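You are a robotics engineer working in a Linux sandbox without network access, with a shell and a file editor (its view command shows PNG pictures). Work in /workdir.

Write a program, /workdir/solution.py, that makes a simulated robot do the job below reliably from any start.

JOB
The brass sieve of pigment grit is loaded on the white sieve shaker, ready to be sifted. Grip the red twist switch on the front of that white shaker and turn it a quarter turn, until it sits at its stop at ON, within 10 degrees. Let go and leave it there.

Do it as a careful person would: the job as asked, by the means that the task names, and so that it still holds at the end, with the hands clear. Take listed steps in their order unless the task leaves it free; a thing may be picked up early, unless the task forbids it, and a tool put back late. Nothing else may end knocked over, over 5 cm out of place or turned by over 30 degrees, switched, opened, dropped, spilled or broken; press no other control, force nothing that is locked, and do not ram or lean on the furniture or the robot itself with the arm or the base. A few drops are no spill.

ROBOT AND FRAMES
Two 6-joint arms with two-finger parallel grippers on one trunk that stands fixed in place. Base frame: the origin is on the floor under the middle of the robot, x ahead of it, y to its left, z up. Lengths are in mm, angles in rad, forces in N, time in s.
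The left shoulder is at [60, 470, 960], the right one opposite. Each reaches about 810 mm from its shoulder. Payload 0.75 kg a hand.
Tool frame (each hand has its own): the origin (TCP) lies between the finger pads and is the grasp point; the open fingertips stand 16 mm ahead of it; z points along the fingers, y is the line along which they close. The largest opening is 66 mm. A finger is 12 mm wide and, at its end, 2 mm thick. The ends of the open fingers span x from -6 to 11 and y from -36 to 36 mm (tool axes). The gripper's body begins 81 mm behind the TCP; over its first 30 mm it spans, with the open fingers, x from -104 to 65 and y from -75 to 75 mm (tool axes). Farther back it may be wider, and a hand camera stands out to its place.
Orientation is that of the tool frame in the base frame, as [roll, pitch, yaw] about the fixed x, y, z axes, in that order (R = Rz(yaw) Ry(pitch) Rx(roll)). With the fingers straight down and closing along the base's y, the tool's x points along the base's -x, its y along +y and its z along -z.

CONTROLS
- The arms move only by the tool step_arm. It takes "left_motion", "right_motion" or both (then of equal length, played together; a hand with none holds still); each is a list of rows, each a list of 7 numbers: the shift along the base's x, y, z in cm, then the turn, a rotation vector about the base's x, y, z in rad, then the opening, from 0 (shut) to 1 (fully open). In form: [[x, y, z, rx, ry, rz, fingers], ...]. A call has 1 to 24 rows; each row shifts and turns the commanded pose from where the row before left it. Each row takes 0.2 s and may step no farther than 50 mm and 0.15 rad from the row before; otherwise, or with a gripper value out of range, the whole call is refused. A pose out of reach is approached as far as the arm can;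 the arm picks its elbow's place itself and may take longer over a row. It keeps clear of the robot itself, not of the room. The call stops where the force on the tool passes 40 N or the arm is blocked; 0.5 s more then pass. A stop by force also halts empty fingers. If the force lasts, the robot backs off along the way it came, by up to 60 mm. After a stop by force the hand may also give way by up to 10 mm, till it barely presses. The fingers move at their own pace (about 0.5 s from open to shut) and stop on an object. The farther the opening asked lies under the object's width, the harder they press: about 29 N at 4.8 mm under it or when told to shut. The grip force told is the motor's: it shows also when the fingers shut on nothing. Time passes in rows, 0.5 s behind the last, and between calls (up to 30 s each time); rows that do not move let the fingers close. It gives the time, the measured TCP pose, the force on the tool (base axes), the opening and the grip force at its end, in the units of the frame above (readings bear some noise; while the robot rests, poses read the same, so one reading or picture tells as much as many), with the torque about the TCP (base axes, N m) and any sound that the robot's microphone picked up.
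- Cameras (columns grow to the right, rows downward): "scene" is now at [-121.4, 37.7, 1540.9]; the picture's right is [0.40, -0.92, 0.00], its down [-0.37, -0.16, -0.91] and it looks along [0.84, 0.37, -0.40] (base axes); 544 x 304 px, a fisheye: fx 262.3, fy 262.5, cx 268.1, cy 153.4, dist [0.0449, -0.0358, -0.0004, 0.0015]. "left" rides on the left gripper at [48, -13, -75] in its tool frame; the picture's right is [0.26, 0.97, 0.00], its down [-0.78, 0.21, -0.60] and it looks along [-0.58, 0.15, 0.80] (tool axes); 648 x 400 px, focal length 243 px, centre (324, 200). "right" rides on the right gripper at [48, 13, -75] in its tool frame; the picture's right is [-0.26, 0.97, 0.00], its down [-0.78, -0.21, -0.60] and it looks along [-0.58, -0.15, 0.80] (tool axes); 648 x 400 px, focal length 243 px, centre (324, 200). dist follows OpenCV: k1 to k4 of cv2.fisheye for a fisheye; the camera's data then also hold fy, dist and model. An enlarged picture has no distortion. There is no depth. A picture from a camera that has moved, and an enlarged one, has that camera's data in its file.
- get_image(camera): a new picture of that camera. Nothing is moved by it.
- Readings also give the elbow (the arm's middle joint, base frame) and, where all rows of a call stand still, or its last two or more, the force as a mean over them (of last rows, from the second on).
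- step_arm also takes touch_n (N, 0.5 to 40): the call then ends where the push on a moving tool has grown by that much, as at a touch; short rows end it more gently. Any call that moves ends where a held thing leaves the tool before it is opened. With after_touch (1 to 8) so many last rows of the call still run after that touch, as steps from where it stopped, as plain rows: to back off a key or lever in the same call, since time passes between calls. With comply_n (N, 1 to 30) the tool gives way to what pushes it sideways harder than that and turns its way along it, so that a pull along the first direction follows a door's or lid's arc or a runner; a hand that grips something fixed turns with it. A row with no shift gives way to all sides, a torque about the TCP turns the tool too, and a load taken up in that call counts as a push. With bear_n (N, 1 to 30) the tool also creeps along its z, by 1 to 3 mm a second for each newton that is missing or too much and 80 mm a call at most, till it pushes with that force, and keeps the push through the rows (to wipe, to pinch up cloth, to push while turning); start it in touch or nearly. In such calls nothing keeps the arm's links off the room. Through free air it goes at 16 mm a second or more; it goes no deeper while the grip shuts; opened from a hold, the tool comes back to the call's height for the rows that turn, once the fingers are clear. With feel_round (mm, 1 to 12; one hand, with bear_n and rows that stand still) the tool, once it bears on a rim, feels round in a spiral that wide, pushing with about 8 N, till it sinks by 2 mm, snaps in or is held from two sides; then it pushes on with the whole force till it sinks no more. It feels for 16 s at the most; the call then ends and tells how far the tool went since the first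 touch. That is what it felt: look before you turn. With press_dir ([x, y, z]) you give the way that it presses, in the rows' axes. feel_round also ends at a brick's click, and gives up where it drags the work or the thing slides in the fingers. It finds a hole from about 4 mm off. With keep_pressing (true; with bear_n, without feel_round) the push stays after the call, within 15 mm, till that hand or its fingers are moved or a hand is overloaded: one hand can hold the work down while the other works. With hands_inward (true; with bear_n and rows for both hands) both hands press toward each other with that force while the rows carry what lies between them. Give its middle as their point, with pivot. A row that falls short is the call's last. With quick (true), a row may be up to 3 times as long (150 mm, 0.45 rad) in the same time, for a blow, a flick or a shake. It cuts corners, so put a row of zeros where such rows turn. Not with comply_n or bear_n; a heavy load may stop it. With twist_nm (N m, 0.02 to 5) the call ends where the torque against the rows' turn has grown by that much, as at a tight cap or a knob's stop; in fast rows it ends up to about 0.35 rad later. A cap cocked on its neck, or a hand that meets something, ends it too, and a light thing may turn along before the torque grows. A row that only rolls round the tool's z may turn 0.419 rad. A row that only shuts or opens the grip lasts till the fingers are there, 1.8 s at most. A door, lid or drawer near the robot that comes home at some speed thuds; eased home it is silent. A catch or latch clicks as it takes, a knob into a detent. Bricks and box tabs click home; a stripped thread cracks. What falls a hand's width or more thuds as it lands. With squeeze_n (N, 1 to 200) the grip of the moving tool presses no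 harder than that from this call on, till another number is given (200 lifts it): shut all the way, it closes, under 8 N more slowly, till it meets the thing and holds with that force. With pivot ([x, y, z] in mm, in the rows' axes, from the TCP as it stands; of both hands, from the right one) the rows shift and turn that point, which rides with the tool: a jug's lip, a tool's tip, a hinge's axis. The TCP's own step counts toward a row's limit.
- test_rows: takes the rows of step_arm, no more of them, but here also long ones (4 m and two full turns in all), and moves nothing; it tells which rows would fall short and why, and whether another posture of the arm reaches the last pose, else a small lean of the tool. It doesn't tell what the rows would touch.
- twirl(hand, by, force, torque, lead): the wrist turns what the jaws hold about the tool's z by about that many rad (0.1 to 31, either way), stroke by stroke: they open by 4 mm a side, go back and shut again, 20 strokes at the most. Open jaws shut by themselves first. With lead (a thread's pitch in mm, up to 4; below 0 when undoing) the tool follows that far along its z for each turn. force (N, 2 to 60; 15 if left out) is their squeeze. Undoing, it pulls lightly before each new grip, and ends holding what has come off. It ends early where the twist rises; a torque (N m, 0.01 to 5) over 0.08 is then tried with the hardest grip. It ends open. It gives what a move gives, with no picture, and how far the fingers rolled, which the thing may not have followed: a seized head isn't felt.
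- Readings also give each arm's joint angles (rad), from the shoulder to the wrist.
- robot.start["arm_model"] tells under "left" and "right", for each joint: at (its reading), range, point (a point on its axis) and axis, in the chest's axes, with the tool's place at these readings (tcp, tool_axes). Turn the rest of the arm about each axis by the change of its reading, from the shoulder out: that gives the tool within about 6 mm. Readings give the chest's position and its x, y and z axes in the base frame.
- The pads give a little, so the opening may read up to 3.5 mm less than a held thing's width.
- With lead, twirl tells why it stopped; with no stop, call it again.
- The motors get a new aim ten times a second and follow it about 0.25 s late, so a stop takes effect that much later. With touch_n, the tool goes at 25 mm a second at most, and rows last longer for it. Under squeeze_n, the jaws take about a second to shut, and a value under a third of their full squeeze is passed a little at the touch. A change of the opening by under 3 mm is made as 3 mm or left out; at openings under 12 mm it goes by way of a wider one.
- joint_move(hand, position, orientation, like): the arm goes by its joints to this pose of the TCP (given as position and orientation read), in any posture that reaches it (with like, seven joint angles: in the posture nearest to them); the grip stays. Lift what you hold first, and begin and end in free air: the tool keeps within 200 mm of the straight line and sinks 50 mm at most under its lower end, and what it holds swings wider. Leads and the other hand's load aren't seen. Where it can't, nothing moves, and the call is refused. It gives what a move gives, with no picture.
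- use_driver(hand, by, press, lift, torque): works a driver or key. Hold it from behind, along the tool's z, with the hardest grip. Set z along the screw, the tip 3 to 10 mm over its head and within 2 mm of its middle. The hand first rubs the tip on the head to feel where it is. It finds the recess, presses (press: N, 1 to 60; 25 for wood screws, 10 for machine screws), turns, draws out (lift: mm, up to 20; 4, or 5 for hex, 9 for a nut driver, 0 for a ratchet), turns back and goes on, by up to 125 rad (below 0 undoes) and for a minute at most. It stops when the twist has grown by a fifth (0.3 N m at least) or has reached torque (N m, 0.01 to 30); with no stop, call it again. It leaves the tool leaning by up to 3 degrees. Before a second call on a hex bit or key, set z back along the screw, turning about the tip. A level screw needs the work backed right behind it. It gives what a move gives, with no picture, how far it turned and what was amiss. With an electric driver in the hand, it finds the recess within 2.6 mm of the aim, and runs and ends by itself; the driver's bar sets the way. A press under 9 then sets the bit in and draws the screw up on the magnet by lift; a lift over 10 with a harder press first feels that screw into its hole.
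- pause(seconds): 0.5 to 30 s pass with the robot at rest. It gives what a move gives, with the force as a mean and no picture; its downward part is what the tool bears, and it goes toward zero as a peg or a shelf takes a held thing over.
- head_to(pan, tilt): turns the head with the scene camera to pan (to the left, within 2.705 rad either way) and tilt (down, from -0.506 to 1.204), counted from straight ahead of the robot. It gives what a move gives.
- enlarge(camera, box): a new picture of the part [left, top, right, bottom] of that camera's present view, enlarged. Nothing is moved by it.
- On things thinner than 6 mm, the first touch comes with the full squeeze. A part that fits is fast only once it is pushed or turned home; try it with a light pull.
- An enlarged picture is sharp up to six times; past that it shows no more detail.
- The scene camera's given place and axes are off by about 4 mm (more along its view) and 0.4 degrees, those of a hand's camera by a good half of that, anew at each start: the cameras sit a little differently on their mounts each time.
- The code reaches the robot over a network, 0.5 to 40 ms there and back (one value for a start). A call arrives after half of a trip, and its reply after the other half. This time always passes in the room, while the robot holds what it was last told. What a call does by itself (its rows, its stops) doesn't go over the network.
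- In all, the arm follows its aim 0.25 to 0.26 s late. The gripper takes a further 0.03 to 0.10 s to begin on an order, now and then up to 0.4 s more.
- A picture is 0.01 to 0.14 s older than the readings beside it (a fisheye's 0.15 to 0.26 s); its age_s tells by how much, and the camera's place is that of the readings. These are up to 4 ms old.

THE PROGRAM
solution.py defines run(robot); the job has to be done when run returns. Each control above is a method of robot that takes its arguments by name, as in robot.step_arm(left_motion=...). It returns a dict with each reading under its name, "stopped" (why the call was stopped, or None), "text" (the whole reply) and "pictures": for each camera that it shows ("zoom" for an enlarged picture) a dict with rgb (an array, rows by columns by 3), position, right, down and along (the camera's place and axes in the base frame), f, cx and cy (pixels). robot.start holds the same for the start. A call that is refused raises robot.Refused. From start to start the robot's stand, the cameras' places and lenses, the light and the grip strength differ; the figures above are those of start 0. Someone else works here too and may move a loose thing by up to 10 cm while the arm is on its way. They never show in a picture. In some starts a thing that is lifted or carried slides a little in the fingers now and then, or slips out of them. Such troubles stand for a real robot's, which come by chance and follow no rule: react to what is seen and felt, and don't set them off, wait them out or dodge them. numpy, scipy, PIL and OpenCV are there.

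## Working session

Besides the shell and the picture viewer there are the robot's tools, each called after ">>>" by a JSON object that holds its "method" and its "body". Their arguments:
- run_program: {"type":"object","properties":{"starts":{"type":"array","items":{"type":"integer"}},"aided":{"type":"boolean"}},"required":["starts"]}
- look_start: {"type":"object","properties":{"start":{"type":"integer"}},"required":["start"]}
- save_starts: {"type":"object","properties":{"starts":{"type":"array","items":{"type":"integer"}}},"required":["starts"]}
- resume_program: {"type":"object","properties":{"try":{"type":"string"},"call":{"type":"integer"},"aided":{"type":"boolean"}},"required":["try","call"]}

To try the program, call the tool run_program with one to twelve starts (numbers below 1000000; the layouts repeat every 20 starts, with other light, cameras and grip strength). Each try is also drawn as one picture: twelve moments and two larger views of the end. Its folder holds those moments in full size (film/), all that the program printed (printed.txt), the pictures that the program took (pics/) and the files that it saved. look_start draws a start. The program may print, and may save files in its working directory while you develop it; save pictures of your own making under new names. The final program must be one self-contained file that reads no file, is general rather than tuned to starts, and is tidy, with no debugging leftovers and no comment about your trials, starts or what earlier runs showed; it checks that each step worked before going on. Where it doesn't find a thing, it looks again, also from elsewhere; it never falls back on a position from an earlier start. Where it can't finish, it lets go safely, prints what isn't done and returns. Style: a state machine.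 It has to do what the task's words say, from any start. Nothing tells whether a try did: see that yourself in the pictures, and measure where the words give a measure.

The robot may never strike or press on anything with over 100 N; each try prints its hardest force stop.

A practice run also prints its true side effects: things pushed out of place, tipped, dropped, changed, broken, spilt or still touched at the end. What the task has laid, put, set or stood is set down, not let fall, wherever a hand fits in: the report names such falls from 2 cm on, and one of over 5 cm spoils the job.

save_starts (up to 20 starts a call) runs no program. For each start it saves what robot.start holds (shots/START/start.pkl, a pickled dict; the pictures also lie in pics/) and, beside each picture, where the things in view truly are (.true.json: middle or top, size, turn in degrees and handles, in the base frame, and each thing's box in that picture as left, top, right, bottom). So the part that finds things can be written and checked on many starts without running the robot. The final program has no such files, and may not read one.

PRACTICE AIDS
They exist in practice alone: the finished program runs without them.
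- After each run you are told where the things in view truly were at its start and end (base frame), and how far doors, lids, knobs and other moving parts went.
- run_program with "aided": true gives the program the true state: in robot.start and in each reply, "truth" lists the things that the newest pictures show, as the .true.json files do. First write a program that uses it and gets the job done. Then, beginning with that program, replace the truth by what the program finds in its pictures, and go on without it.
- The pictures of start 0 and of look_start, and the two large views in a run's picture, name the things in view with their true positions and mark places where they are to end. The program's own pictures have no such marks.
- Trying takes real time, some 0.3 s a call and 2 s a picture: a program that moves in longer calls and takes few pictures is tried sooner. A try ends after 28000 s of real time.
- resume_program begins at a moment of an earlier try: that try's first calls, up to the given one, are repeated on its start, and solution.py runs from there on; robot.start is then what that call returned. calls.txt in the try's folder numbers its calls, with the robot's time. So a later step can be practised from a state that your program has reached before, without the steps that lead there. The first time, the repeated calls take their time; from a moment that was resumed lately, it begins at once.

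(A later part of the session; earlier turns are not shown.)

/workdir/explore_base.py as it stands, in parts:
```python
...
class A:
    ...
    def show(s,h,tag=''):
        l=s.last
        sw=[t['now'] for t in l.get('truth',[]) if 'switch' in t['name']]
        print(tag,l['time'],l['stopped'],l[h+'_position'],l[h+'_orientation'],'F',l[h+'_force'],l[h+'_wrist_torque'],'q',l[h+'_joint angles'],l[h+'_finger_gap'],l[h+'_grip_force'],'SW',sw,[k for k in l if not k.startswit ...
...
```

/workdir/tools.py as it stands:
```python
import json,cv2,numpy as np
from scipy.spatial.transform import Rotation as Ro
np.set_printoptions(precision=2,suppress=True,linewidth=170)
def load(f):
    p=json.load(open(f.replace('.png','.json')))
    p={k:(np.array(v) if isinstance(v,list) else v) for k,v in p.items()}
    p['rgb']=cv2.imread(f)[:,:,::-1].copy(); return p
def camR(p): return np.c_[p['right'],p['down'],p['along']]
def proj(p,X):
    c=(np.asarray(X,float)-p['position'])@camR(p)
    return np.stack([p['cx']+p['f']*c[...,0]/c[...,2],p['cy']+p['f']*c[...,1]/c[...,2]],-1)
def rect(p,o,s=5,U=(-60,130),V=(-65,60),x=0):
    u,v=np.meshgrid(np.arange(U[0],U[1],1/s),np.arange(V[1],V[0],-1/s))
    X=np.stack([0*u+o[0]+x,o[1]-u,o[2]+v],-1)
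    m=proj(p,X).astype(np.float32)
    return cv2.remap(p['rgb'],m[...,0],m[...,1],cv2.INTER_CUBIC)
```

View /workdir/v.png

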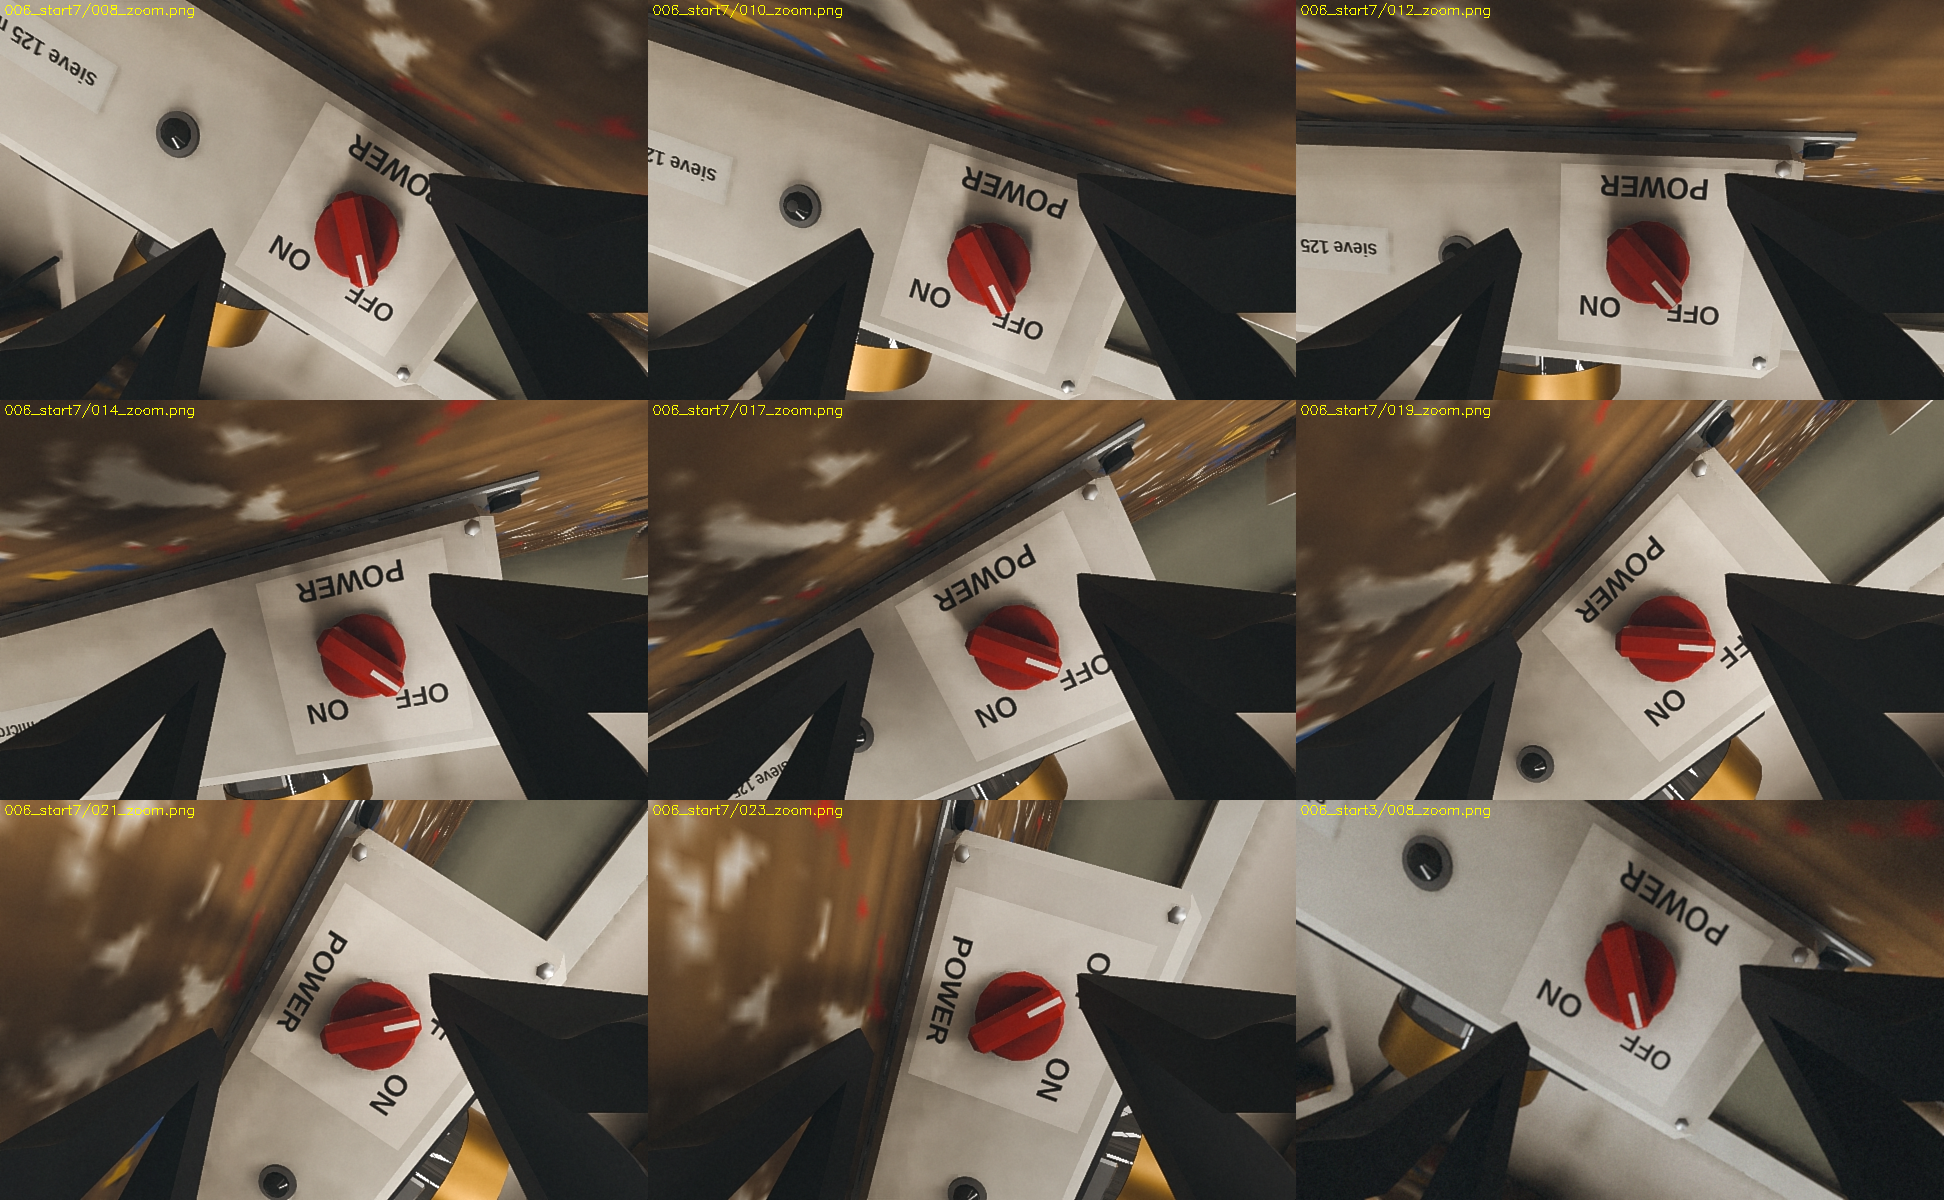

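```bash
cd /workdir; python3 - <<'E'
from tools import *
p=load('runs/006_start7/pics/014_zoom.png')
img=np.array([[473,328],[295,355],[256,183],[442,138.]]) # TL,TR,BR,BL
obj=np.array([[-45,45],[45,45],[45,-45],[-45,-45.]])
S=10
def warp(img):
    H=cv2.getPerspectiveTransform(img.astype(np.float32),(obj*[S,-S]+550).astype(np.float32))
    return cv2.warpPerspective(p['rgb'],H,(1100,1100),flags=cv2.INTER_CUBIC),H
for it in range(3):
    w,H=warp(img); g=cv2.GaussianBlur(w.mean(2).astype(np.float32),(0,0),2)
    lines=[]
    for k,(ax,c,sg) in enumerate([(0,100,1),(1,1000,-1),(0,1000,-1),(1,100,1)]):
        pts=[]
        for t in range(140,960,40):
            prof=(g[c-18:c+19,t:t+40].mean(1) if ax==0 else g[t:t+40,c-18:c+19].mean(0))
            d=np.gradient(prof)*sg; i=np.argmax(d)
            if prof.min()>90 and 2<i<34: pts.append((t+19.5,c-18+i+.5*(d[i-1]-d[i+1])/(d[i-1]-2*d[i]+d[i+1])))
        pts=np.array(pts); q=np.polyfit(*pts.T,1); r=pts[:,1]-np.polyval(q,pts[:,0]); pts=pts[np.abs(r)<max(1.5,2*np.median(np.abs(r)))]; q=np.polyfit(*pts.T,1)
        lines.append(np.array([q[0],-1,q[1]]) if ax==0 else np.array([-1,q[0],q[1]]))
    C=np.array([np.cross(lines[(i-1)%4],lines[i]) for i in range(4)]);C=C[:,:2]/C[:,2:]
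    img=cv2.perspectiveTransform(C[None],np.linalg.inv(H))[0]; print(C.ravel())
w,H=warp(img)
K=np.array([[p['f'],0,p['cx']],[0,p['f'],p['cy']],[0,0,1]])
o3=np.c_[obj*[1,-1],np.zeros(4)]
ok,rv,tv=cv2.solvePnP(o3,img,K,None); print(cv2.projectPoints(o3,rv,tv,K,None)[0][:,0]-img,tv.ravel())
cv2.imwrite('plate.png',w[:,:,::-1])
m=(w.max(2)<110).astype(np.uint8)
n,l,st,c=cv2.connectedComponentsWithStats(m)
for s,cc in zip(st[1:],c[1:]):
    if 500<s[4]<9000: print((s[0]-550.5)/S,(s[0]+s[2]-550.5)/S,(550.5-s[1])/S,(550.5-s[1]-s[3])/S,s[4]/100)
w=w.copy()
for t in range(50,1100,100):
    cv2.line(w,(t,0),(t,1100),(0,200,255),1);cv2.line(w,(0,t),(1100,t),(0,200,255),1)
cv2.imwrite('v.png',w[:,:,::-1])
E
```

```text
[  98.43  102.23  995.09  102.43 1005.87  999.35   99.78 1004.69]
[  99.99   99.99 1000.01   99.99 1000.01  999.98  100.   1000.01]
[ 100.  100. 1000.  100. 1000. 1000.  100. 1000.]
[[-0.03  0.01]
 [ 0.02  0.02]
 [ 0.01 -0.01]
 [-0.   -0.02]] [ 16.14  -8.17 169.  ]
12.85 23.15 30.25 19.45 54.1
24.65 33.45 29.95 19.75 54.46
-36.05 -27.35 29.65 20.35 35.57
-25.85 -19.45 29.45 20.55 25.81
-17.85 -11.25 29.45 20.45 26.52
-6.45 6.65 -30.45 -40.35 71.3
-16.45 -6.85 -30.55 -40.55 44.86
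-25.35 -17.55 -30.75 -40.25 38.0
```

View /workdir/v.png

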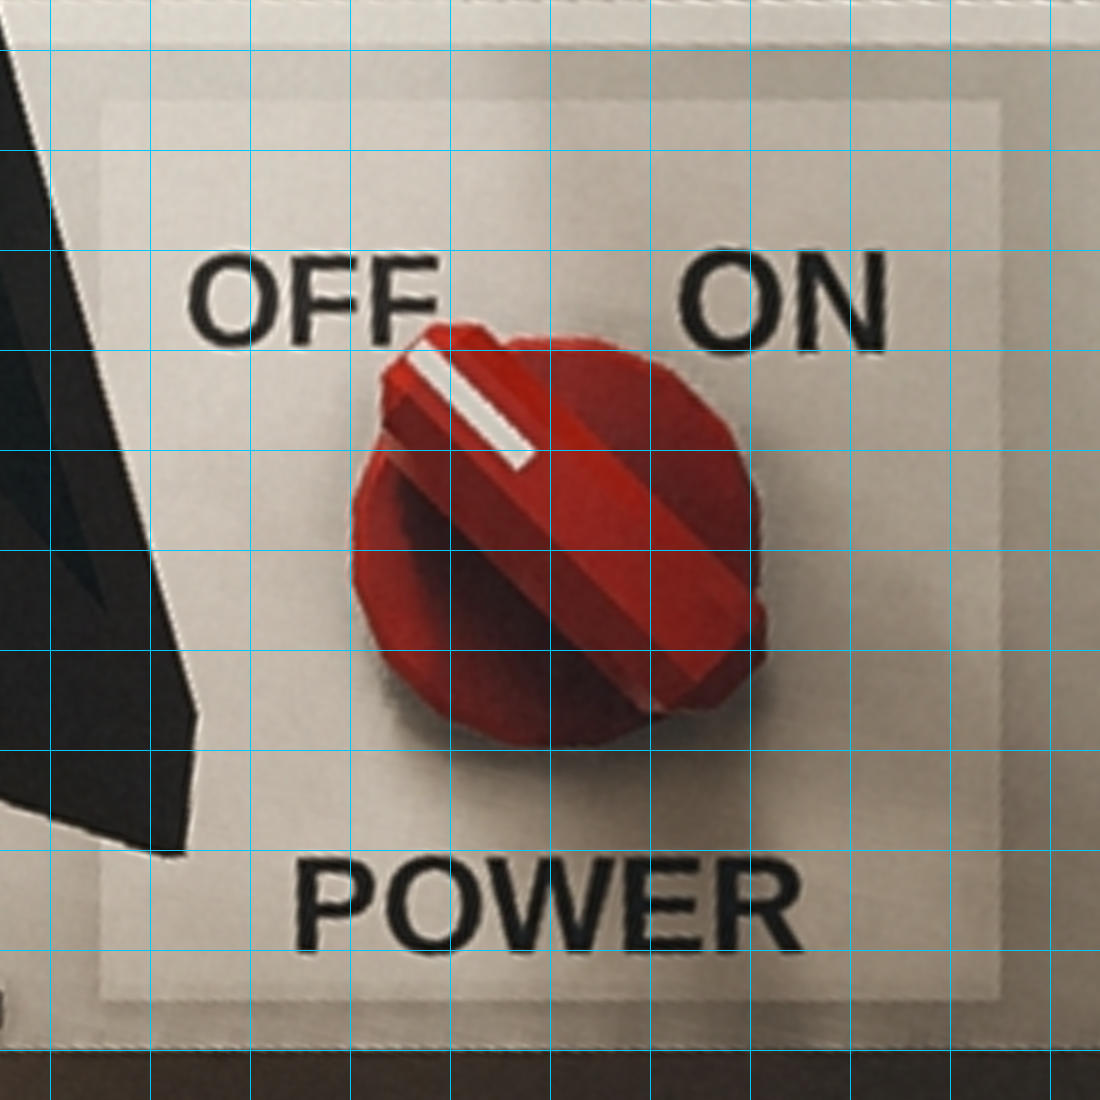

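```bash
cd /workdir; cat > fitglyph.py <<'E'
from tools import *
from scipy.optimize import least_squares
w=cv2.imread('plate.png').astype(np.float32); g=w.max(2)
bg=cv2.GaussianBlur(cv2.morphologyEx(g,cv2.MORPH_CLOSE,np.ones((61,61))),(0,0),10)
ink=np.clip((bg-g)/(bg-28),0,1)
red=cv2.dilate(((w[...,2]-w[...,1])>0.35*w[...,2]).astype(np.uint8)*(w[...,2]>50),np.ones((15,15),np.uint8))>0
t=np.linspace(0,2*np.pi,17)
bowl=[(0,0),(0,1),(.7,1),(1,.8),(1,.6),(.7,.4),(0,.4)]
G={'O':[np.c_[.5+.5*np.cos(t),.5+.5*np.sin(t)]],'F':[[(0,0),(0,1),(1,1)],[(0,.47),(1,.47)]],'E':[[(1,0),(0,0),(0,1),(1,1)],[(0,.5),(.9,.5)]],'N':[[(0,0),(0,1),(1,0),(1,1)]],'W':[[(0,1),(.25,0),(.5,1),(.75,0),(1,1)]],'P':[bowl],'R':[bowl,[(.55,.4),(1,0)]]}
L=[('O',-35.2,-28.2,21.2,28.8),('F',-25,-20,21.3,28.7),('F',-17,-12,21.3,28.7),('O',13.8,22.2,20.3,29.4),('N',25.6,32.5,20.6,29),('P',-24.4,-18.4,-39.4,-31.6),('O',-15.5,-7.7,-39.6,-31.4),('W',-5.4,5.7,-39.4,-31.5),('E',8.3,14.3,-39.4,-31.6),('R',17.5,24,-39.4,-31.6)]
def render(L,u,v,wd=.9):
    d=np.full(u.shape,99.)
    for c,a,b,lo,hi in L:
        for s in G[c]:
            P=np.array(s)*[b-a,hi-lo]+[a,lo]
            for p,q in zip(P,P[1:]):
                e=q-p;k=np.clip(((u-p[0])*e[0]+(v-p[1])*e[1])/(e@e),0,1)
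                d=np.minimum(d,np.hypot(u-p[0]-k*e[0],v-p[1]-k*e[1]))
    return 1/(1+np.exp((d-wd)/.18))
U,V=np.meshgrid((np.arange(1100)-550)/10,(550-np.arange(1100))/10)
for i,l in enumerate(L):
    m=(U>l[1]-1.6)&(U<l[2]+1.6)&(V>l[3]-2)&(V<l[4]+2)&~red
    f=lambda x:render(L[:i]+[(l[0],*x)]+L[i+1:],U[m][::2],V[m][::2])-ink[m][::2]
    r=least_squares(f,l[1:]);L[i]=(l[0],*r.x);print('("%s", %.2f, %.2f, %.2f, %.2f),'%L[i],round(np.std(r.fun),3))
R=render(L,U[::2,::2],V[::2,::2]);cv2.imwrite('v.png',cv2.resize(np.dstack([R,ink[::2,::2],ink[::2,::2]])*255,None,fx=1.6,fy=1.6))
E
python3 fitglyph.py
```

```text
("O", -35.34, -28.02, 20.94, 29.05), 0.096
("F", -24.93, -20.24, 21.01, 28.65), 0.112
("F", -16.92, -12.21, 20.94, 28.65), 0.121
("O", 13.78, 22.19, 20.23, 29.49), 0.079
("N", 25.71, 32.41, 20.33, 29.39), 0.134
("P", -24.34, -18.48, -39.16, -31.49), 0.103
("O", -15.57, -7.74, -39.82, -31.16), 0.09
("W", -5.57, 5.59, -39.83, -31.35), 0.127
("E", 8.34, 14.31, -39.47, -31.50), 0.099
("R", 17.62, 23.96, -39.20, -31.38), 0.145[ WARN:0@7.427] global loadsave.cpp:1063 imwrite_ Unsupported depth image for selected encoder is fallbacked to CV_8U.
```

View /workdir/v.png

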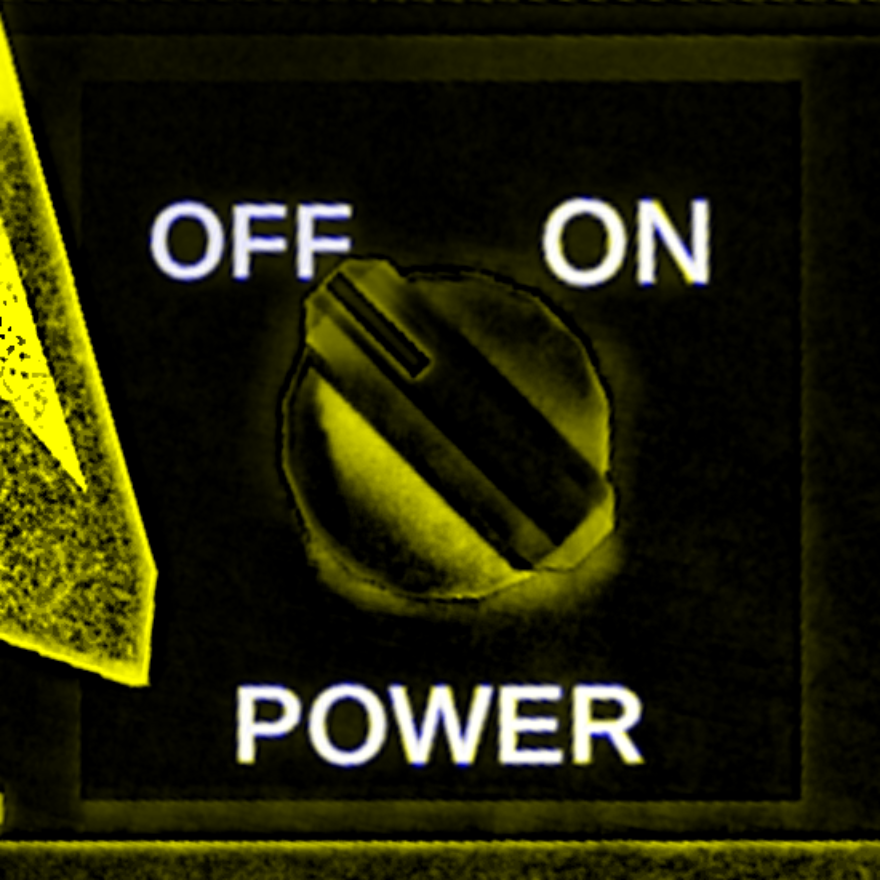

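```bash
cd /workdir; cat > part_vision.py <<'E'
# --------------------------------------------------------------------------- the switch
# Plate coordinates: u to the right, v up, height out of the plate; mm from the switch's axis.

KNOB_RADIUS = 21.0          # of a circle as large as the knob's outline
BAR_FRONT = 30.0            # height of the bar's front, which bears the white pointer
BAR_THICKNESS = 14.0
ON_ANGLE = np.radians(45)   # the pointer's angle, clockwise from upright

_RING = [(0.5 + 0.5 * np.cos(t), 0.5 + 0.5 * np.sin(t)) for t in np.linspace(0, 2 * np.pi, 17)]
_BOWL = [(0, 0), (0, 1), (0.7, 1), (1, 0.8), (1, 0.6), (0.7, 0.4), (0, 0.4)]
STROKES = {
    "O": [_RING],
    "F": [[(0, 0), (0, 1), (1, 1)], [(0, 0.47), (1, 0.47)]],
    "E": [[(1, 0), (0, 0), (0, 1), (1, 1)], [(0, 0.5), (0.9, 0.5)]],
    "N": [[(0, 0), (0, 1), (1, 0), (1, 1)]],
    "W": [[(0, 1), (0.25, 0), (0.5, 1), (0.75, 0), (1, 1)]],
    "P": [_BOWL],
    "R": [_BOWL, [(0.55, 0.4), (1, 0)]],
}
LETTERS = [  # the print round the knob: letter, left, right, bottom, top
    ("O", -35.34, -28.02, 20.94, 29.05), ("F", -24.93, -20.24, 21.01, 28.65),
    ("F", -16.92, -12.21, 20.94, 28.65),
    ("O", 13.78, 22.19, 20.23, 29.49), ("N", 25.71, 32.41, 20.33, 29.39),
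    ("P", -24.34, -18.48, -39.16, -31.49), ("O", -15.57, -7.74, -39.82, -31.16),
    ("W", -5.57, 5.59, -39.83, -31.35), ("E", 8.34, 14.31, -39.47, -31.50),
    ("R", 17.62, 23.96, -39.20, -31.38),
]
LETTER_MIDDLES = np.array([((l + r) / 2, (b + t) / 2) for _, l, r, b, t in LETTERS])

PX = 4                      # pixels per mm in a flattened view of the plate
HALF = 64 * PX              # half of that view's width in pixels
GRID_U, GRID_V = np.meshgrid(np.arange(-HALF, HALF + 1) / PX, np.arange(HALF, -HALF - 1, -1) / PX)


class Pose(NamedTuple):
    """A place and axes (as columns) in the base frame. A plate's axes: inward, left, up."""
    position: np.ndarray
    axes: np.ndarray


def rotation(vector):
    return Rotation.from_rotvec(vector).as_matrix()


def turn_between(start, end):
    return Rotation.from_matrix(end @ start.T).as_rotvec()


def unit(vector):
    return vector / np.linalg.norm(vector)


def on_plate(plate, u, v, height=0.0):
    local = np.stack(np.broadcast_arrays(-height, -np.asarray(u), np.asarray(v)), axis=-1)
    return plate.position + local @ plate.axes.T


# --------------------------------------------------------------------------- seeing

def camera_axes(picture):
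    return np.column_stack([picture["right"], picture["down"], picture["along"]])


def project(picture, points):
    """Pixels of base-frame points in a picture without distortion."""
    local = (points - np.asarray(picture["position"])) @ camera_axes(picture)
    depth = np.maximum(local[..., 2:], 1e-3)
    return picture["f"] * local[..., :2] / depth + (picture["cx"], picture["cy"])


def sample(picture, points):
    pixels = np.clip(project(picture, points), -10, 1e4).astype(np.float32)
    return cv2.remap(picture["rgb"].astype(np.float32), pixels, None, cv2.INTER_LINEAR)


def whiteness(rgb):
    """High where a colour is both bright and unsaturated."""
    return np.maximum(2 * rgb.min(axis=-1) - rgb.max(axis=-1), 0)


def red_spots(picture):
    """Red blobs on a pale ground as (column, row, radius), the likeliest knob first."""
    rgb = cv2.GaussianBlur(picture["rgb"].astype(np.float32), (0, 0), 0.7)
    red = (rgb[..., 0] > 1.9 * rgb[..., 1:].max(axis=-1)) & (rgb[..., 0] > 25)
    count, _, stats, middles = cv2.connectedComponentsWithStats(red.astype(np.uint8))
    white = whiteness(rgb)
    rows, columns = np.indices(red.shape)
    spots = []
    for (_, _, width, height, area), (column, row) in zip(stats[1:], middles[1:]):
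        if area < 20 or area < 0.4 * width * height or max(width, height) > 2.2 * min(width, height):
            continue
        radius = np.sqrt(area / np.pi)
        distance = np.hypot(columns - column, rows - row)
        ground = np.median(white[(distance > 1.3 * radius) & (distance < 2.3 * radius)])
        if ground > 25:
            spots.append((ground * np.sqrt(radius), column, row, radius))
    return [spot[1:] for spot in sorted(spots, reverse=True)]


def draw_print():
    """The plate's letters as a flattened view shows them."""
    fine = 4
    canvas = np.zeros((GRID_U.shape[0] * fine,) * 2, np.uint8)
    for letter, left, right, bottom, top in LETTERS:
        for stroke in STROKES[letter]:
            points = np.array(stroke) * (right - left, top - bottom) + (left, bottom)
            pixels = (points * (PX, -PX) + HALF + 0.5) * fine - 0.5
            cv2.polylines(canvas, [np.round(pixels).astype(np.int32)], False, 255, round(1.8 * PX * fine))
    return cv2.resize(canvas, GRID_U.shape, interpolation=cv2.INTER_AREA).astype(np.float32) / 255


PRINT = draw_print()


def ink_view(picture, plate):
    """The picture flattened onto the plate, with thin dark strokes as 1 and the rest as 0."""
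    bright = cv2.GaussianBlur(sample(picture, on_plate(plate, GRID_U, GRID_V)).max(axis=-1), (0, 0), 1)
    disc = cv2.getStructuringElement(cv2.MORPH_ELLIPSE, (5 * PX + 1,) * 2)
    ground = cv2.morphologyEx(bright, cv2.MORPH_CLOSE, disc)
    return (ground - bright) / (ground + 30)


def match_print(ink):
    """Where the letters lie (u, v) when the whole print is scaled, turned and shifted to fit."""
    def coarse(image):
        return cv2.GaussianBlur(image, (0, 0), PX)[::PX, ::PX]

    view, pattern, middle, margin = coarse(ink), coarse(PRINT), HALF // PX, 14
    best = (-1.0, None)
    for scale in np.geomspace(0.82, 1.22, 11):
        for degrees in range(-12, 13, 3):
            warp = cv2.getRotationMatrix2D((middle, middle), degrees, scale)
            warped = cv2.warpAffine(pattern, warp, pattern.shape)[margin:-margin, margin:-margin]
            _, score, _, corner = cv2.minMaxLoc(cv2.matchTemplate(view, warped, cv2.TM_CCOEFF_NORMED))
            if score > best[0]:
                pixels = (LETTER_MIDDLES * (1, -1)) @ warp[:, :2].T + corner - margin
                best = (score, pixels * (1, -1))
    return best[1]


def match_letters(ink, slack):
    """The letters that show clearly within slack mm of their places: indices and (u, v)."""
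    pattern, reach = cv2.GaussianBlur(PRINT, (0, 0), 1.2), round(slack * PX)
    indices, places = [], []
    for index, (_, left, right, bottom, top) in enumerate(LETTERS):
        x0, x1, y0, y1 = (round(HALF + PX * edge) for edge in (left - 2, right + 2, -top - 2.5, -bottom + 2.5))
        scores = cv2.matchTemplate(ink[y0 - reach:y1 + reach, x0 - reach:x1 + reach],
                                   pattern[y0:y1, x0:x1], cv2.TM_CCOEFF_NORMED)
        _, score, _, (x, y) = cv2.minMaxLoc(scores)
        if score < 0.8 or not (0 < x < 2 * reach and 0 < y < 2 * reach):
            continue
        shift = [at - reach + (a - c) / (2 * (a - 2 * b + c) - 1e-9)
                 for at, (a, b, c) in ((x, scores[y, x - 1:x + 2]), (y, scores[y - 1:y + 2, x]))]
        indices.append(index)
        places.append(LETTER_MIDDLES[index] + np.array(shift) * (1, -1) / PX)
    return indices, np.array(places)


def fit_plate(picture, plate, indices, places, prior_axes, doubt):
    """The plate's pose that brings these letters to where the flattened view showed them."""
    seen = project(picture, on_plate(plate, *places.T))
    noise = 0.12 * picture["f"] / np.linalg.norm(plate.position - picture["position"])

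    def moved(change):
        return Pose(plate.position + change[:3], rotation(change[3:] / 100) @ plate.axes)

    def misfit(change):
        pose = moved(change)
        pixels = project(picture, on_plate(pose, *LETTER_MIDDLES[indices].T))
        return np.r_[(pixels - seen).ravel() / noise, turn_between(prior_axes, pose.axes) / doubt]

    return moved(least_squares(misfit, np.zeros(6), loss="soft_l1", diff_step=None, x_scale=1.0).x)


def locate_plate(picture, axes, doubt):
    """The pose of the switch plate in a picture without distortion, or None.

    axes: how the plate is expected to face; doubt: by how much (rad about x, y, z) it may not.
    """
    for column, row, radius in red_spots(picture)[:3]:
        ray = camera_axes(picture) @ (column - picture["cx"], row - picture["cy"], picture["f"])
        knob = picture["position"] + ray * KNOB_RADIUS / radius
        plate = Pose(knob + axes[:, 0] * BAR_FRONT / 2, axes)
        indices, places = list(range(len(LETTERS))), match_print(ink_view(picture, plate))
        plate = fit_plate(picture, plate, indices, places, axes, np.minimum(doubt, 0.02))
        for slack in (3.0, 1.5, 1.0):
            indices, places = match_letters(ink_view(picture, plate), slack)
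            if len(indices) < 4 or np.ptp(places[:, 1]) < 30:
                break
            plate = fit_plate(picture, plate, indices, places, axes, doubt)
        else:
            return plate
    return None


def on_white_housing(picture, plate):
    """Whether the housing on both sides of the plate is as white as the plate itself."""
    def white_at(u_range, v_range):
        u, v = np.meshgrid(np.linspace(*u_range, 12), np.linspace(*v_range, 12))
        return np.percentile(whiteness(sample(picture, on_plate(plate, u, v))), 70)

    housing = max(white_at((50, 80), (-35, 35)), white_at((-58, -48), (-35, 35)))
    return housing > 0.6 * white_at((-40, 40), (33, 42))


def pointer_angle(picture, plate):
    """The angle of the bar's white stripe, clockwise from upright, or None if it doesn't show."""
    angles = np.radians(np.arange(-90, 90.1, 0.5))[:, None]
    along = np.linspace(7, 17, 21)

    def line(aside):
        u = along * np.sin(angles) + aside * np.cos(angles)
        v = along * np.cos(angles) - aside * np.sin(angles)
        return sample(picture, on_plate(plate, u, v, BAR_FRONT))[..., 1].mean(axis=1)

    stripe = sum(line(aside) for aside in (-1, -0.5, 0, 0.5, 1)) / 5
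    flanks = np.maximum(line(-3), line(3))
    contrast = (stripe - flanks) / (stripe + flanks + 20)
    if contrast.max() < 0.2:
        return None
    weights = np.maximum(contrast - 0.7 * contrast.max(), 0)
    return float(weights @ angles[:, 0] / weights.sum())
E
cat > part_head.py <<'E'
from typing import NamedTuple

import cv2
import numpy as np
from scipy.optimize import least_squares
from scipy.spatial.transform import Rotation

E
cat part_head.py part_vision.py > vis.py
cat > t1.py <<'E'
from tools import *
import vis,glob,pickle,time
for i in range(20):
    s=pickle.load(open(f'shots/{i}/start.pkl','rb'));p=s['pictures']['scene']
    b=[t for t in json.load(open(f'shots/{i}/pics/000_scene.true.json'))['things'] if 'switch' in t['name']][0]['box']
    print(i,[(b[0]+b[2])/2,(b[1]+b[3])/2],np.round(vis.red_spots(p),1).tolist())
for f in ['003_start7/pics/003','003_start7/pics/004','003_start7/pics/005','003_start7/pics/006','004_start7/pics/010','005_start7/pics/060']:
    p=load(f'runs/{f}_zoom.png');t=time.time()
    pl=vis.locate_plate(p,np.eye(3),np.radians([.5,.5,15]))
    print(f,None if pl is None else (pl.position,np.degrees(vis.turn_between(np.eye(3),pl.axes)),vis.on_white_housing(p,pl),vis.pointer_angle(p,pl),vis.match_letters(vis.ink_view(p,pl),1)[0]),round(time.time()-t,2))
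for st in (7,2,3,10):
    sw,log=pickle.load(open(f'runs/006_start{st}/log.pkl','rb'))
    print(st)
    for P,o,q,p in log:
        pl=vis.locate_plate(p,np.eye(3),np.radians([5,5,5]))
        if pl is None: print(None);continue
        true=sw+pl.axes.T@(np.array(P)-pl.position)
        i,pc=vis.match_letters(vis.ink_view(p,pl),1)
        print('  tcp true-read',true-P,'rot',-np.degrees(vis.turn_between(np.eye(3),pl.axes)),'ptr',round(np.degrees(vis.pointer_angle(p,pl) or 9),1),i,np.abs(pc-vis.LETTER_MIDDLES[i]).max().round(2))
E
python3 t1.py
```

```text
0 [380.5, 240.0] [[380.4, 238.7, 5.4], [359.0, 39.4, 7.9], [157.4, 181.5, 3.6], [473.4, 57.9, 7.7], [174.1, 43.0, 5.4], [209.0, 38.0, 5.2], [119.8, 48.5, 5.0]]
1 [352.0, 220.5] [[352.1, 219.6, 5.6], [322.7, 12.1, 8.3], [164.9, 18.4, 5.9], [445.7, 29.6, 8.1], [130.7, 26.2, 5.4], [120.0, 173.2, 4.2]]
2 [213.5, 70.5] [[213.9, 69.2, 5.4], [462.1, 22.8, 3.7]]
3 [328.5, 49.0] [[328.0, 48.6, 5.2], [94.5, 39.7, 3.7]]
4 [346.5, 178.0] [[114.2, 139.7, 3.6], [520.8, 29.1, 5.3], [345.0, 177.2, 4.8], [64.8, 8.2, 4.7], [48.7, 97.4, 4.7]]
5 [231.0, 150.5] [[231.1, 149.9, 5.4], [471.3, 98.7, 3.8], [11.6, 177.0, 3.9], [21.3, 4.9, 3.7]]
6 [151.0, 50.0] [[151.4, 48.9, 4.7]]
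7 [332.5, 224.5] [[333.0, 223.7, 5.2], [417.3, 33.5, 7.7], [107.1, 38.7, 4.3], [143.3, 31.4, 4.3], [101.9, 188.0, 3.7], [500.9, 58.4, 5.3], [55.6, 51.3, 4.7], [37.7, 140.2, 4.6]]
8 [374.5, 28.0] [[373.1, 26.9, 5.4]]
9 [306.0, 257.0] [[306.1, 256.2, 5.6], [260.2, 55.2, 8.0], [76.0, 74.8, 5.8], [381.1, 60.3, 7.8], [538.1, 204.6, 3.5], [111.3, 66.4, 4.3], [482.3, 9.0, 5.2], [70.9, 227.6, 4.1], [465.1, 77.9, 5.7], [25.2, 86.2, 5.8], [7.6, 175.6, 4.8], [531.5, 92.4, 2.9]]
10 [200.0, 254.5] [[199.9, 253.4, 5.4], [131.9, 56.8, 7.9], [435.4, 168.8, 3.6], [343.3, 58.1, 5.3], [425.0, 11.9, 4.3], [488.5, 78.4, 2.9], [468.2, 28.2, 3.2]]
11 [369.0, 95.5] [[368.4, 93.6, 5.2], [66.2, 13.5, 4.7]]
12 [290.0, 100.5] [[533.1, 102.1, 3.7], [288.9, 99.6, 5.3], [59.5, 100.7, 3.6]]
13 [283.0, 177.5] [[282.6, 176.4, 5.3], [524.8, 149.3, 3.7], [56.5, 165.4, 3.9], [526.4, 36.6, 3.5]]
14 [351.0, 101.5] [[350.1, 100.0, 5.7], [62.4, 22.1, 4.7]]
15 [256.5, 103.0] [[257.1, 101.9, 5.0], [501.6, 79.1, 3.2], [49.1, 93.0, 16.2]]
16 [362.5, 110.5] [[361.9, 109.2, 5.3], [74.9, 21.0, 4.8]]
17 [319.0, 60.0] [[318.4, 58.8, 5.3], [21.7, 24.5, 4.3], [25.8, 36.7, 3.7]]
18 [387.0, 156.5] [[386.9, 154.9, 5.3], [167.7, 84.7, 3.3], [108.5, 40.3, 4.5]]
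19 [373.0, 149.5] [[372.6, 148.4, 5.8], [152.4, 87.1, 3.8]]
003_start7/pics/003 (array([549.52, -55.53, 968.37]), array([-0.36, -0.69, -0.36]), np.True_, -0.7675576860574576, [0, 1, 2, 3, 4, 5, 6, 7]) 0.84
003_start7/pics/004 (array([550.33, -55.59, 967.86]), array([-0.31, -0.59, -0.27]), np.True_, -0.7688018812730832, [0, 1, 2, 3, 4, 5, 6, 7, 9]) 0.82
003_start7/pics/005 (array([550.27, -55.4 , 968.36]), array([-0.32, -0.58, -0.31]), np.True_, -0.763751226541084, [0, 1, 2, 3, 4, 5, 6, 7, 9]) 0.8
003_start7/pics/006 (array([550.18, -55.04, 968.67]), array([-0.35, -0.62, -0.17]), np.True_, -0.7738888581031773, [0, 1, 2, 3, 4, 5, 6, 7, 9]) 0.81
004_start7/pics/010 None 0.5
005_start7/pics/060 (array([550.67, -55.35, 968.22]), array([-0.27, -0.4 , -0.26]), np.True_, 0.7515169783612085, [0, 1, 2, 3, 4, 5, 8]) 0.92
7
  tcp true-read [  3.3   -5.6  -13.34] rot [ 0.34  3.18 -0.82] ptr -44.8 [0, 1, 2, 3, 4, 6, 7, 8, 9] 0.02
  tcp true-read [  3.15  -4.97 -12.46] rot [ 0.38  2.8  -0.77] ptr -45.0 [0, 1, 2, 3, 4, 5, 6, 7, 8, 9] 0.04
  tcp true-read [  3.12  -4.27 -10.91] rot [ 0.44  2.71 -0.86] ptr -44.9 [0, 1, 2, 3, 4, 5, 6, 7, 8, 9] 0.04
  tcp true-read [  3.16  -3.88 -10.03] rot [ 0.42  2.43 -0.98] ptr -45.2 [0, 1, 2, 3, 4, 5, 6, 7, 8, 9] 0.02
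  tcp true-read [ 3.54 -4.32 -8.33] rot [ 0.37  2.25 -1.05] ptr -45.0 [0, 1, 2, 3, 4, 5, 6, 7, 8, 9] 0.05
  tcp true-read [ 4.06 -4.86 -6.89] rot [ 0.38  2.24 -1.18] ptr -44.6 [2, 3, 4, 5, 6, 7, 8, 9] 0.03
  tcp true-read [ 5.21 -6.66 -6.27] rot [ 0.05  2.13 -1.53] ptr -45.0 [3, 4, 5, 6, 7, 8, 9] 0.02
  tcp true-read [ 6.78 -8.16 -4.81] rot [ 0.01  2.17 -1.94] ptr -44.5 [0, 3, 4, 5, 6, 7, 8, 9] 0.04
2
  tcp true-read [ -4.28 -13.56  -6.86] rot [-1.03  1.84 -3.36] ptr -44.8 [0, 1, 2, 3, 4, 7, 8, 9] 0.03
  tcp true-read [ -3.61 -14.05  -5.83] rot [-1.21  1.7  -3.36] ptr -44.3 [0, 1, 2, 3, 4, 5, 6, 7, 8, 9] 0.05
  tcp true-read [ -3.05 -14.94  -5.22] rot [-1.23  1.48 -3.51] ptr -44.9 [0, 1, 2, 3, 4, 6, 7, 8, 9] 0.03
  tcp true-read [ -2.12 -15.89  -4.86] rot [-1.19  1.23 -3.61] ptr -45.2 [0, 1, 2, 3, 4, 5, 6, 7, 8, 9] 0.03
  tcp true-read [ -0.26 -16.93  -4.3 ] rot [-1.11  0.98 -3.77] ptr -44.7 [1, 2, 3, 4, 5, 6, 7, 8, 9] 0.03
  tcp true-read [  1.26 -17.88  -3.57] rot [-0.87  0.45 -3.72] ptr -44.9 [3, 4, 5, 6, 7, 8, 9] 0.02
  tcp true-read [  2.9  -18.43  -2.33] rot [-0.57  0.12 -3.79] ptr -44.7 [3, 4, 5, 6, 7, 8, 9] 0.03
  tcp true-read [  4.37 -18.29  -0.65] rot [-0.07 -0.1  -3.89] ptr -44.7 [0, 1, 2, 3, 4, 5, 6, 7, 8, 9] 0.08
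3
  tcp true-read [10.47 10.74  0.19] rot [0.24 0.35 3.26] ptr -44.8 [0, 1, 2, 3, 4, 5, 6, 7, 8, 9] 0.03
  tcp true-read [ 9.55 10.87 -0.37] rot [0.39 0.17 3.21] ptr -45.2 [0, 1, 2, 3, 5, 6, 7, 8, 9] 0.04
  tcp true-read [ 8.65 11.1   0.17] rot [0.53 0.65 3.22] ptr -44.5 [0, 1, 2, 3, 4, 5, 6, 7, 8, 9] 0.03
  tcp true-read [ 7.63 10.95 -0.28] rot [0.52 0.29 3.29] ptr -45.2 [0, 1, 2, 3, 4, 5, 6, 7, 8, 9] 0.03
  tcp true-read [ 5.93 10.74 -0.62] rot [0.42 0.51 3.33] ptr -44.9 [0, 1, 2, 3, 4, 5, 6, 7, 8, 9] 0.04
  tcp true-read [ 4.47 10.18 -2.41] rot [0.14 0.91 3.31] ptr -44.7 [0, 1, 2, 3, 4, 5, 6, 7, 8, 9] 0.03
  tcp true-read [ 2.93  9.21 -4.63] rot [-0.41  1.48  3.01] ptr -45.2 [0, 1, 2, 3, 4, 5, 6, 7, 8, 9] 0.03
  tcp true-read [ 2.44  7.47 -7.31] rot [-1.07  1.93  2.71] ptr -44.9 [0, 1, 2, 3, 4, 5, 6, 7, 8, 9] 0.04
10
  tcp true-read [ 2.19 -1.93 -1.05] rot [ 1.02  0.62 -0.69] ptr -44.9 [0, 1, 2, 3, 4, 6, 7, 8, 9] 0.01
  tcp true-read [ 2.29 -2.23 -0.34] rot [ 0.84  0.52 -0.69] ptr -45.0 [0, 1, 2, 3, 4, 5, 6, 7, 8, 9] 0.03
  tcp true-read [ 2.51 -2.62  0.07] rot [ 0.92  0.38 -1.09] ptr -45.1 [0, 1, 2, 3, 4, 5, 6, 7, 8, 9] 0.02
  tcp true-read [ 2.27 -3.92  0.04] rot [ 1.    0.52 -0.99] ptr -45.0 [0, 1, 2, 3, 4, 5, 6, 7, 8, 9] 0.02
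  tcp true-read [ 2.47 -4.39 -0.21] rot [ 0.78  0.67 -0.97] ptr -44.8 [0, 1, 2, 3, 4, 5, 6, 7, 8, 9] 0.03
  tcp true-read [ 2.98 -5.1  -0.32] rot [ 0.9   0.74 -0.99] ptr -44.8 [1, 2, 3, 4, 5, 6, 7, 8, 9] 0.03
  tcp true-read [ 3.17 -6.18 -0.76] rot [ 1.02  0.68 -1.11] ptr -45.1 [1, 2, 3, 4, 5, 6, 7, 8, 9] 0.05
  tcp true-read [ 3.56 -6.63 -0.87] rot [ 1.01  0.96 -1.19] ptr -44.8 [2, 3, 4, 5, 6, 7, 8, 9] 0.03
```

```bash
cd /workdir; cat > t2.py <<'E'
from tools import *
import vis,pickle
out=[]
for f,d in [('003_start7/pics/005_zoom',[.5,.5,15]),('004_start7/pics/006_right',[5,5,5]),('005_start7/pics/060_zoom',[.5,.5,15])]:
    p=load(f'runs/{f}.png')
    pl=vis.locate_plate(p,np.eye(3),np.radians(d))
    if pl is None: print('none');continue
    c=vis.project(p,pl.position); s=p['f']/np.linalg.norm(pl.position-p['position']); k=7/s
    M=np.array([[k,0,300-k*c[0]],[0,k,300-k*c[1]]]); im=cv2.warpAffine(p['rgb'],M,(600,600),flags=cv2.INTER_CUBIC)
    im=np.clip(im*1.5,0,255).astype(np.uint8)
    t=np.linspace(0,6.283,40)
    for h,col in((2,(255,255,0)),(8,(0,255,0)),(12,(0,255,255))):
        q=vis.project(p,vis.on_plate(pl,20*np.cos(t),20*np.sin(t),h))@M[:,:2].T+M[:,2]
        for x in q: cv2.circle(im,tuple(np.round(x).astype(int)),1,col,-1)
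    a=vis.pointer_angle(p,pl)
    for h in(10,27):
        al=np.array([21,21,-21,-21,21]);sd=np.array([7,-7,-7,7,7])
        q=vis.project(p,vis.on_plate(pl,al*np.sin(a)+sd*np.cos(a),al*np.cos(a)-sd*np.sin(a),h))@M[:,:2].T+M[:,2]
        cv2.polylines(im,[np.round(q).astype(np.int32)],False,(255,255,255),1)
    out.append(im)
top=np.hstack(out); 
tips=[]
for i in range(12):
    im=pickle.load(open(f'shots/{i}/start.pkl','rb'))['pictures']['right']['rgb'][110:210,210:450]
    im=cv2.resize((255*(im/255)**.6).astype(np.uint8),(top.shape[1]//3,250),interpolation=cv2.INTER_CUBIC)
    cv2.line(im,(0,50),(600,50),(0,255,0));cv2.line(im,(480,0),(480,250),(0,255,0));cv2.line(im,(100,0),(100,250),(0,255,0));tips.append(im)
cv2.imwrite('v.png',np.vstack([top]+[np.hstack(tips[i:i+3]) for i in (0,3,6,9)])[:,:,::-1])
E
python3 t2.py
```

```text
(no output)
```

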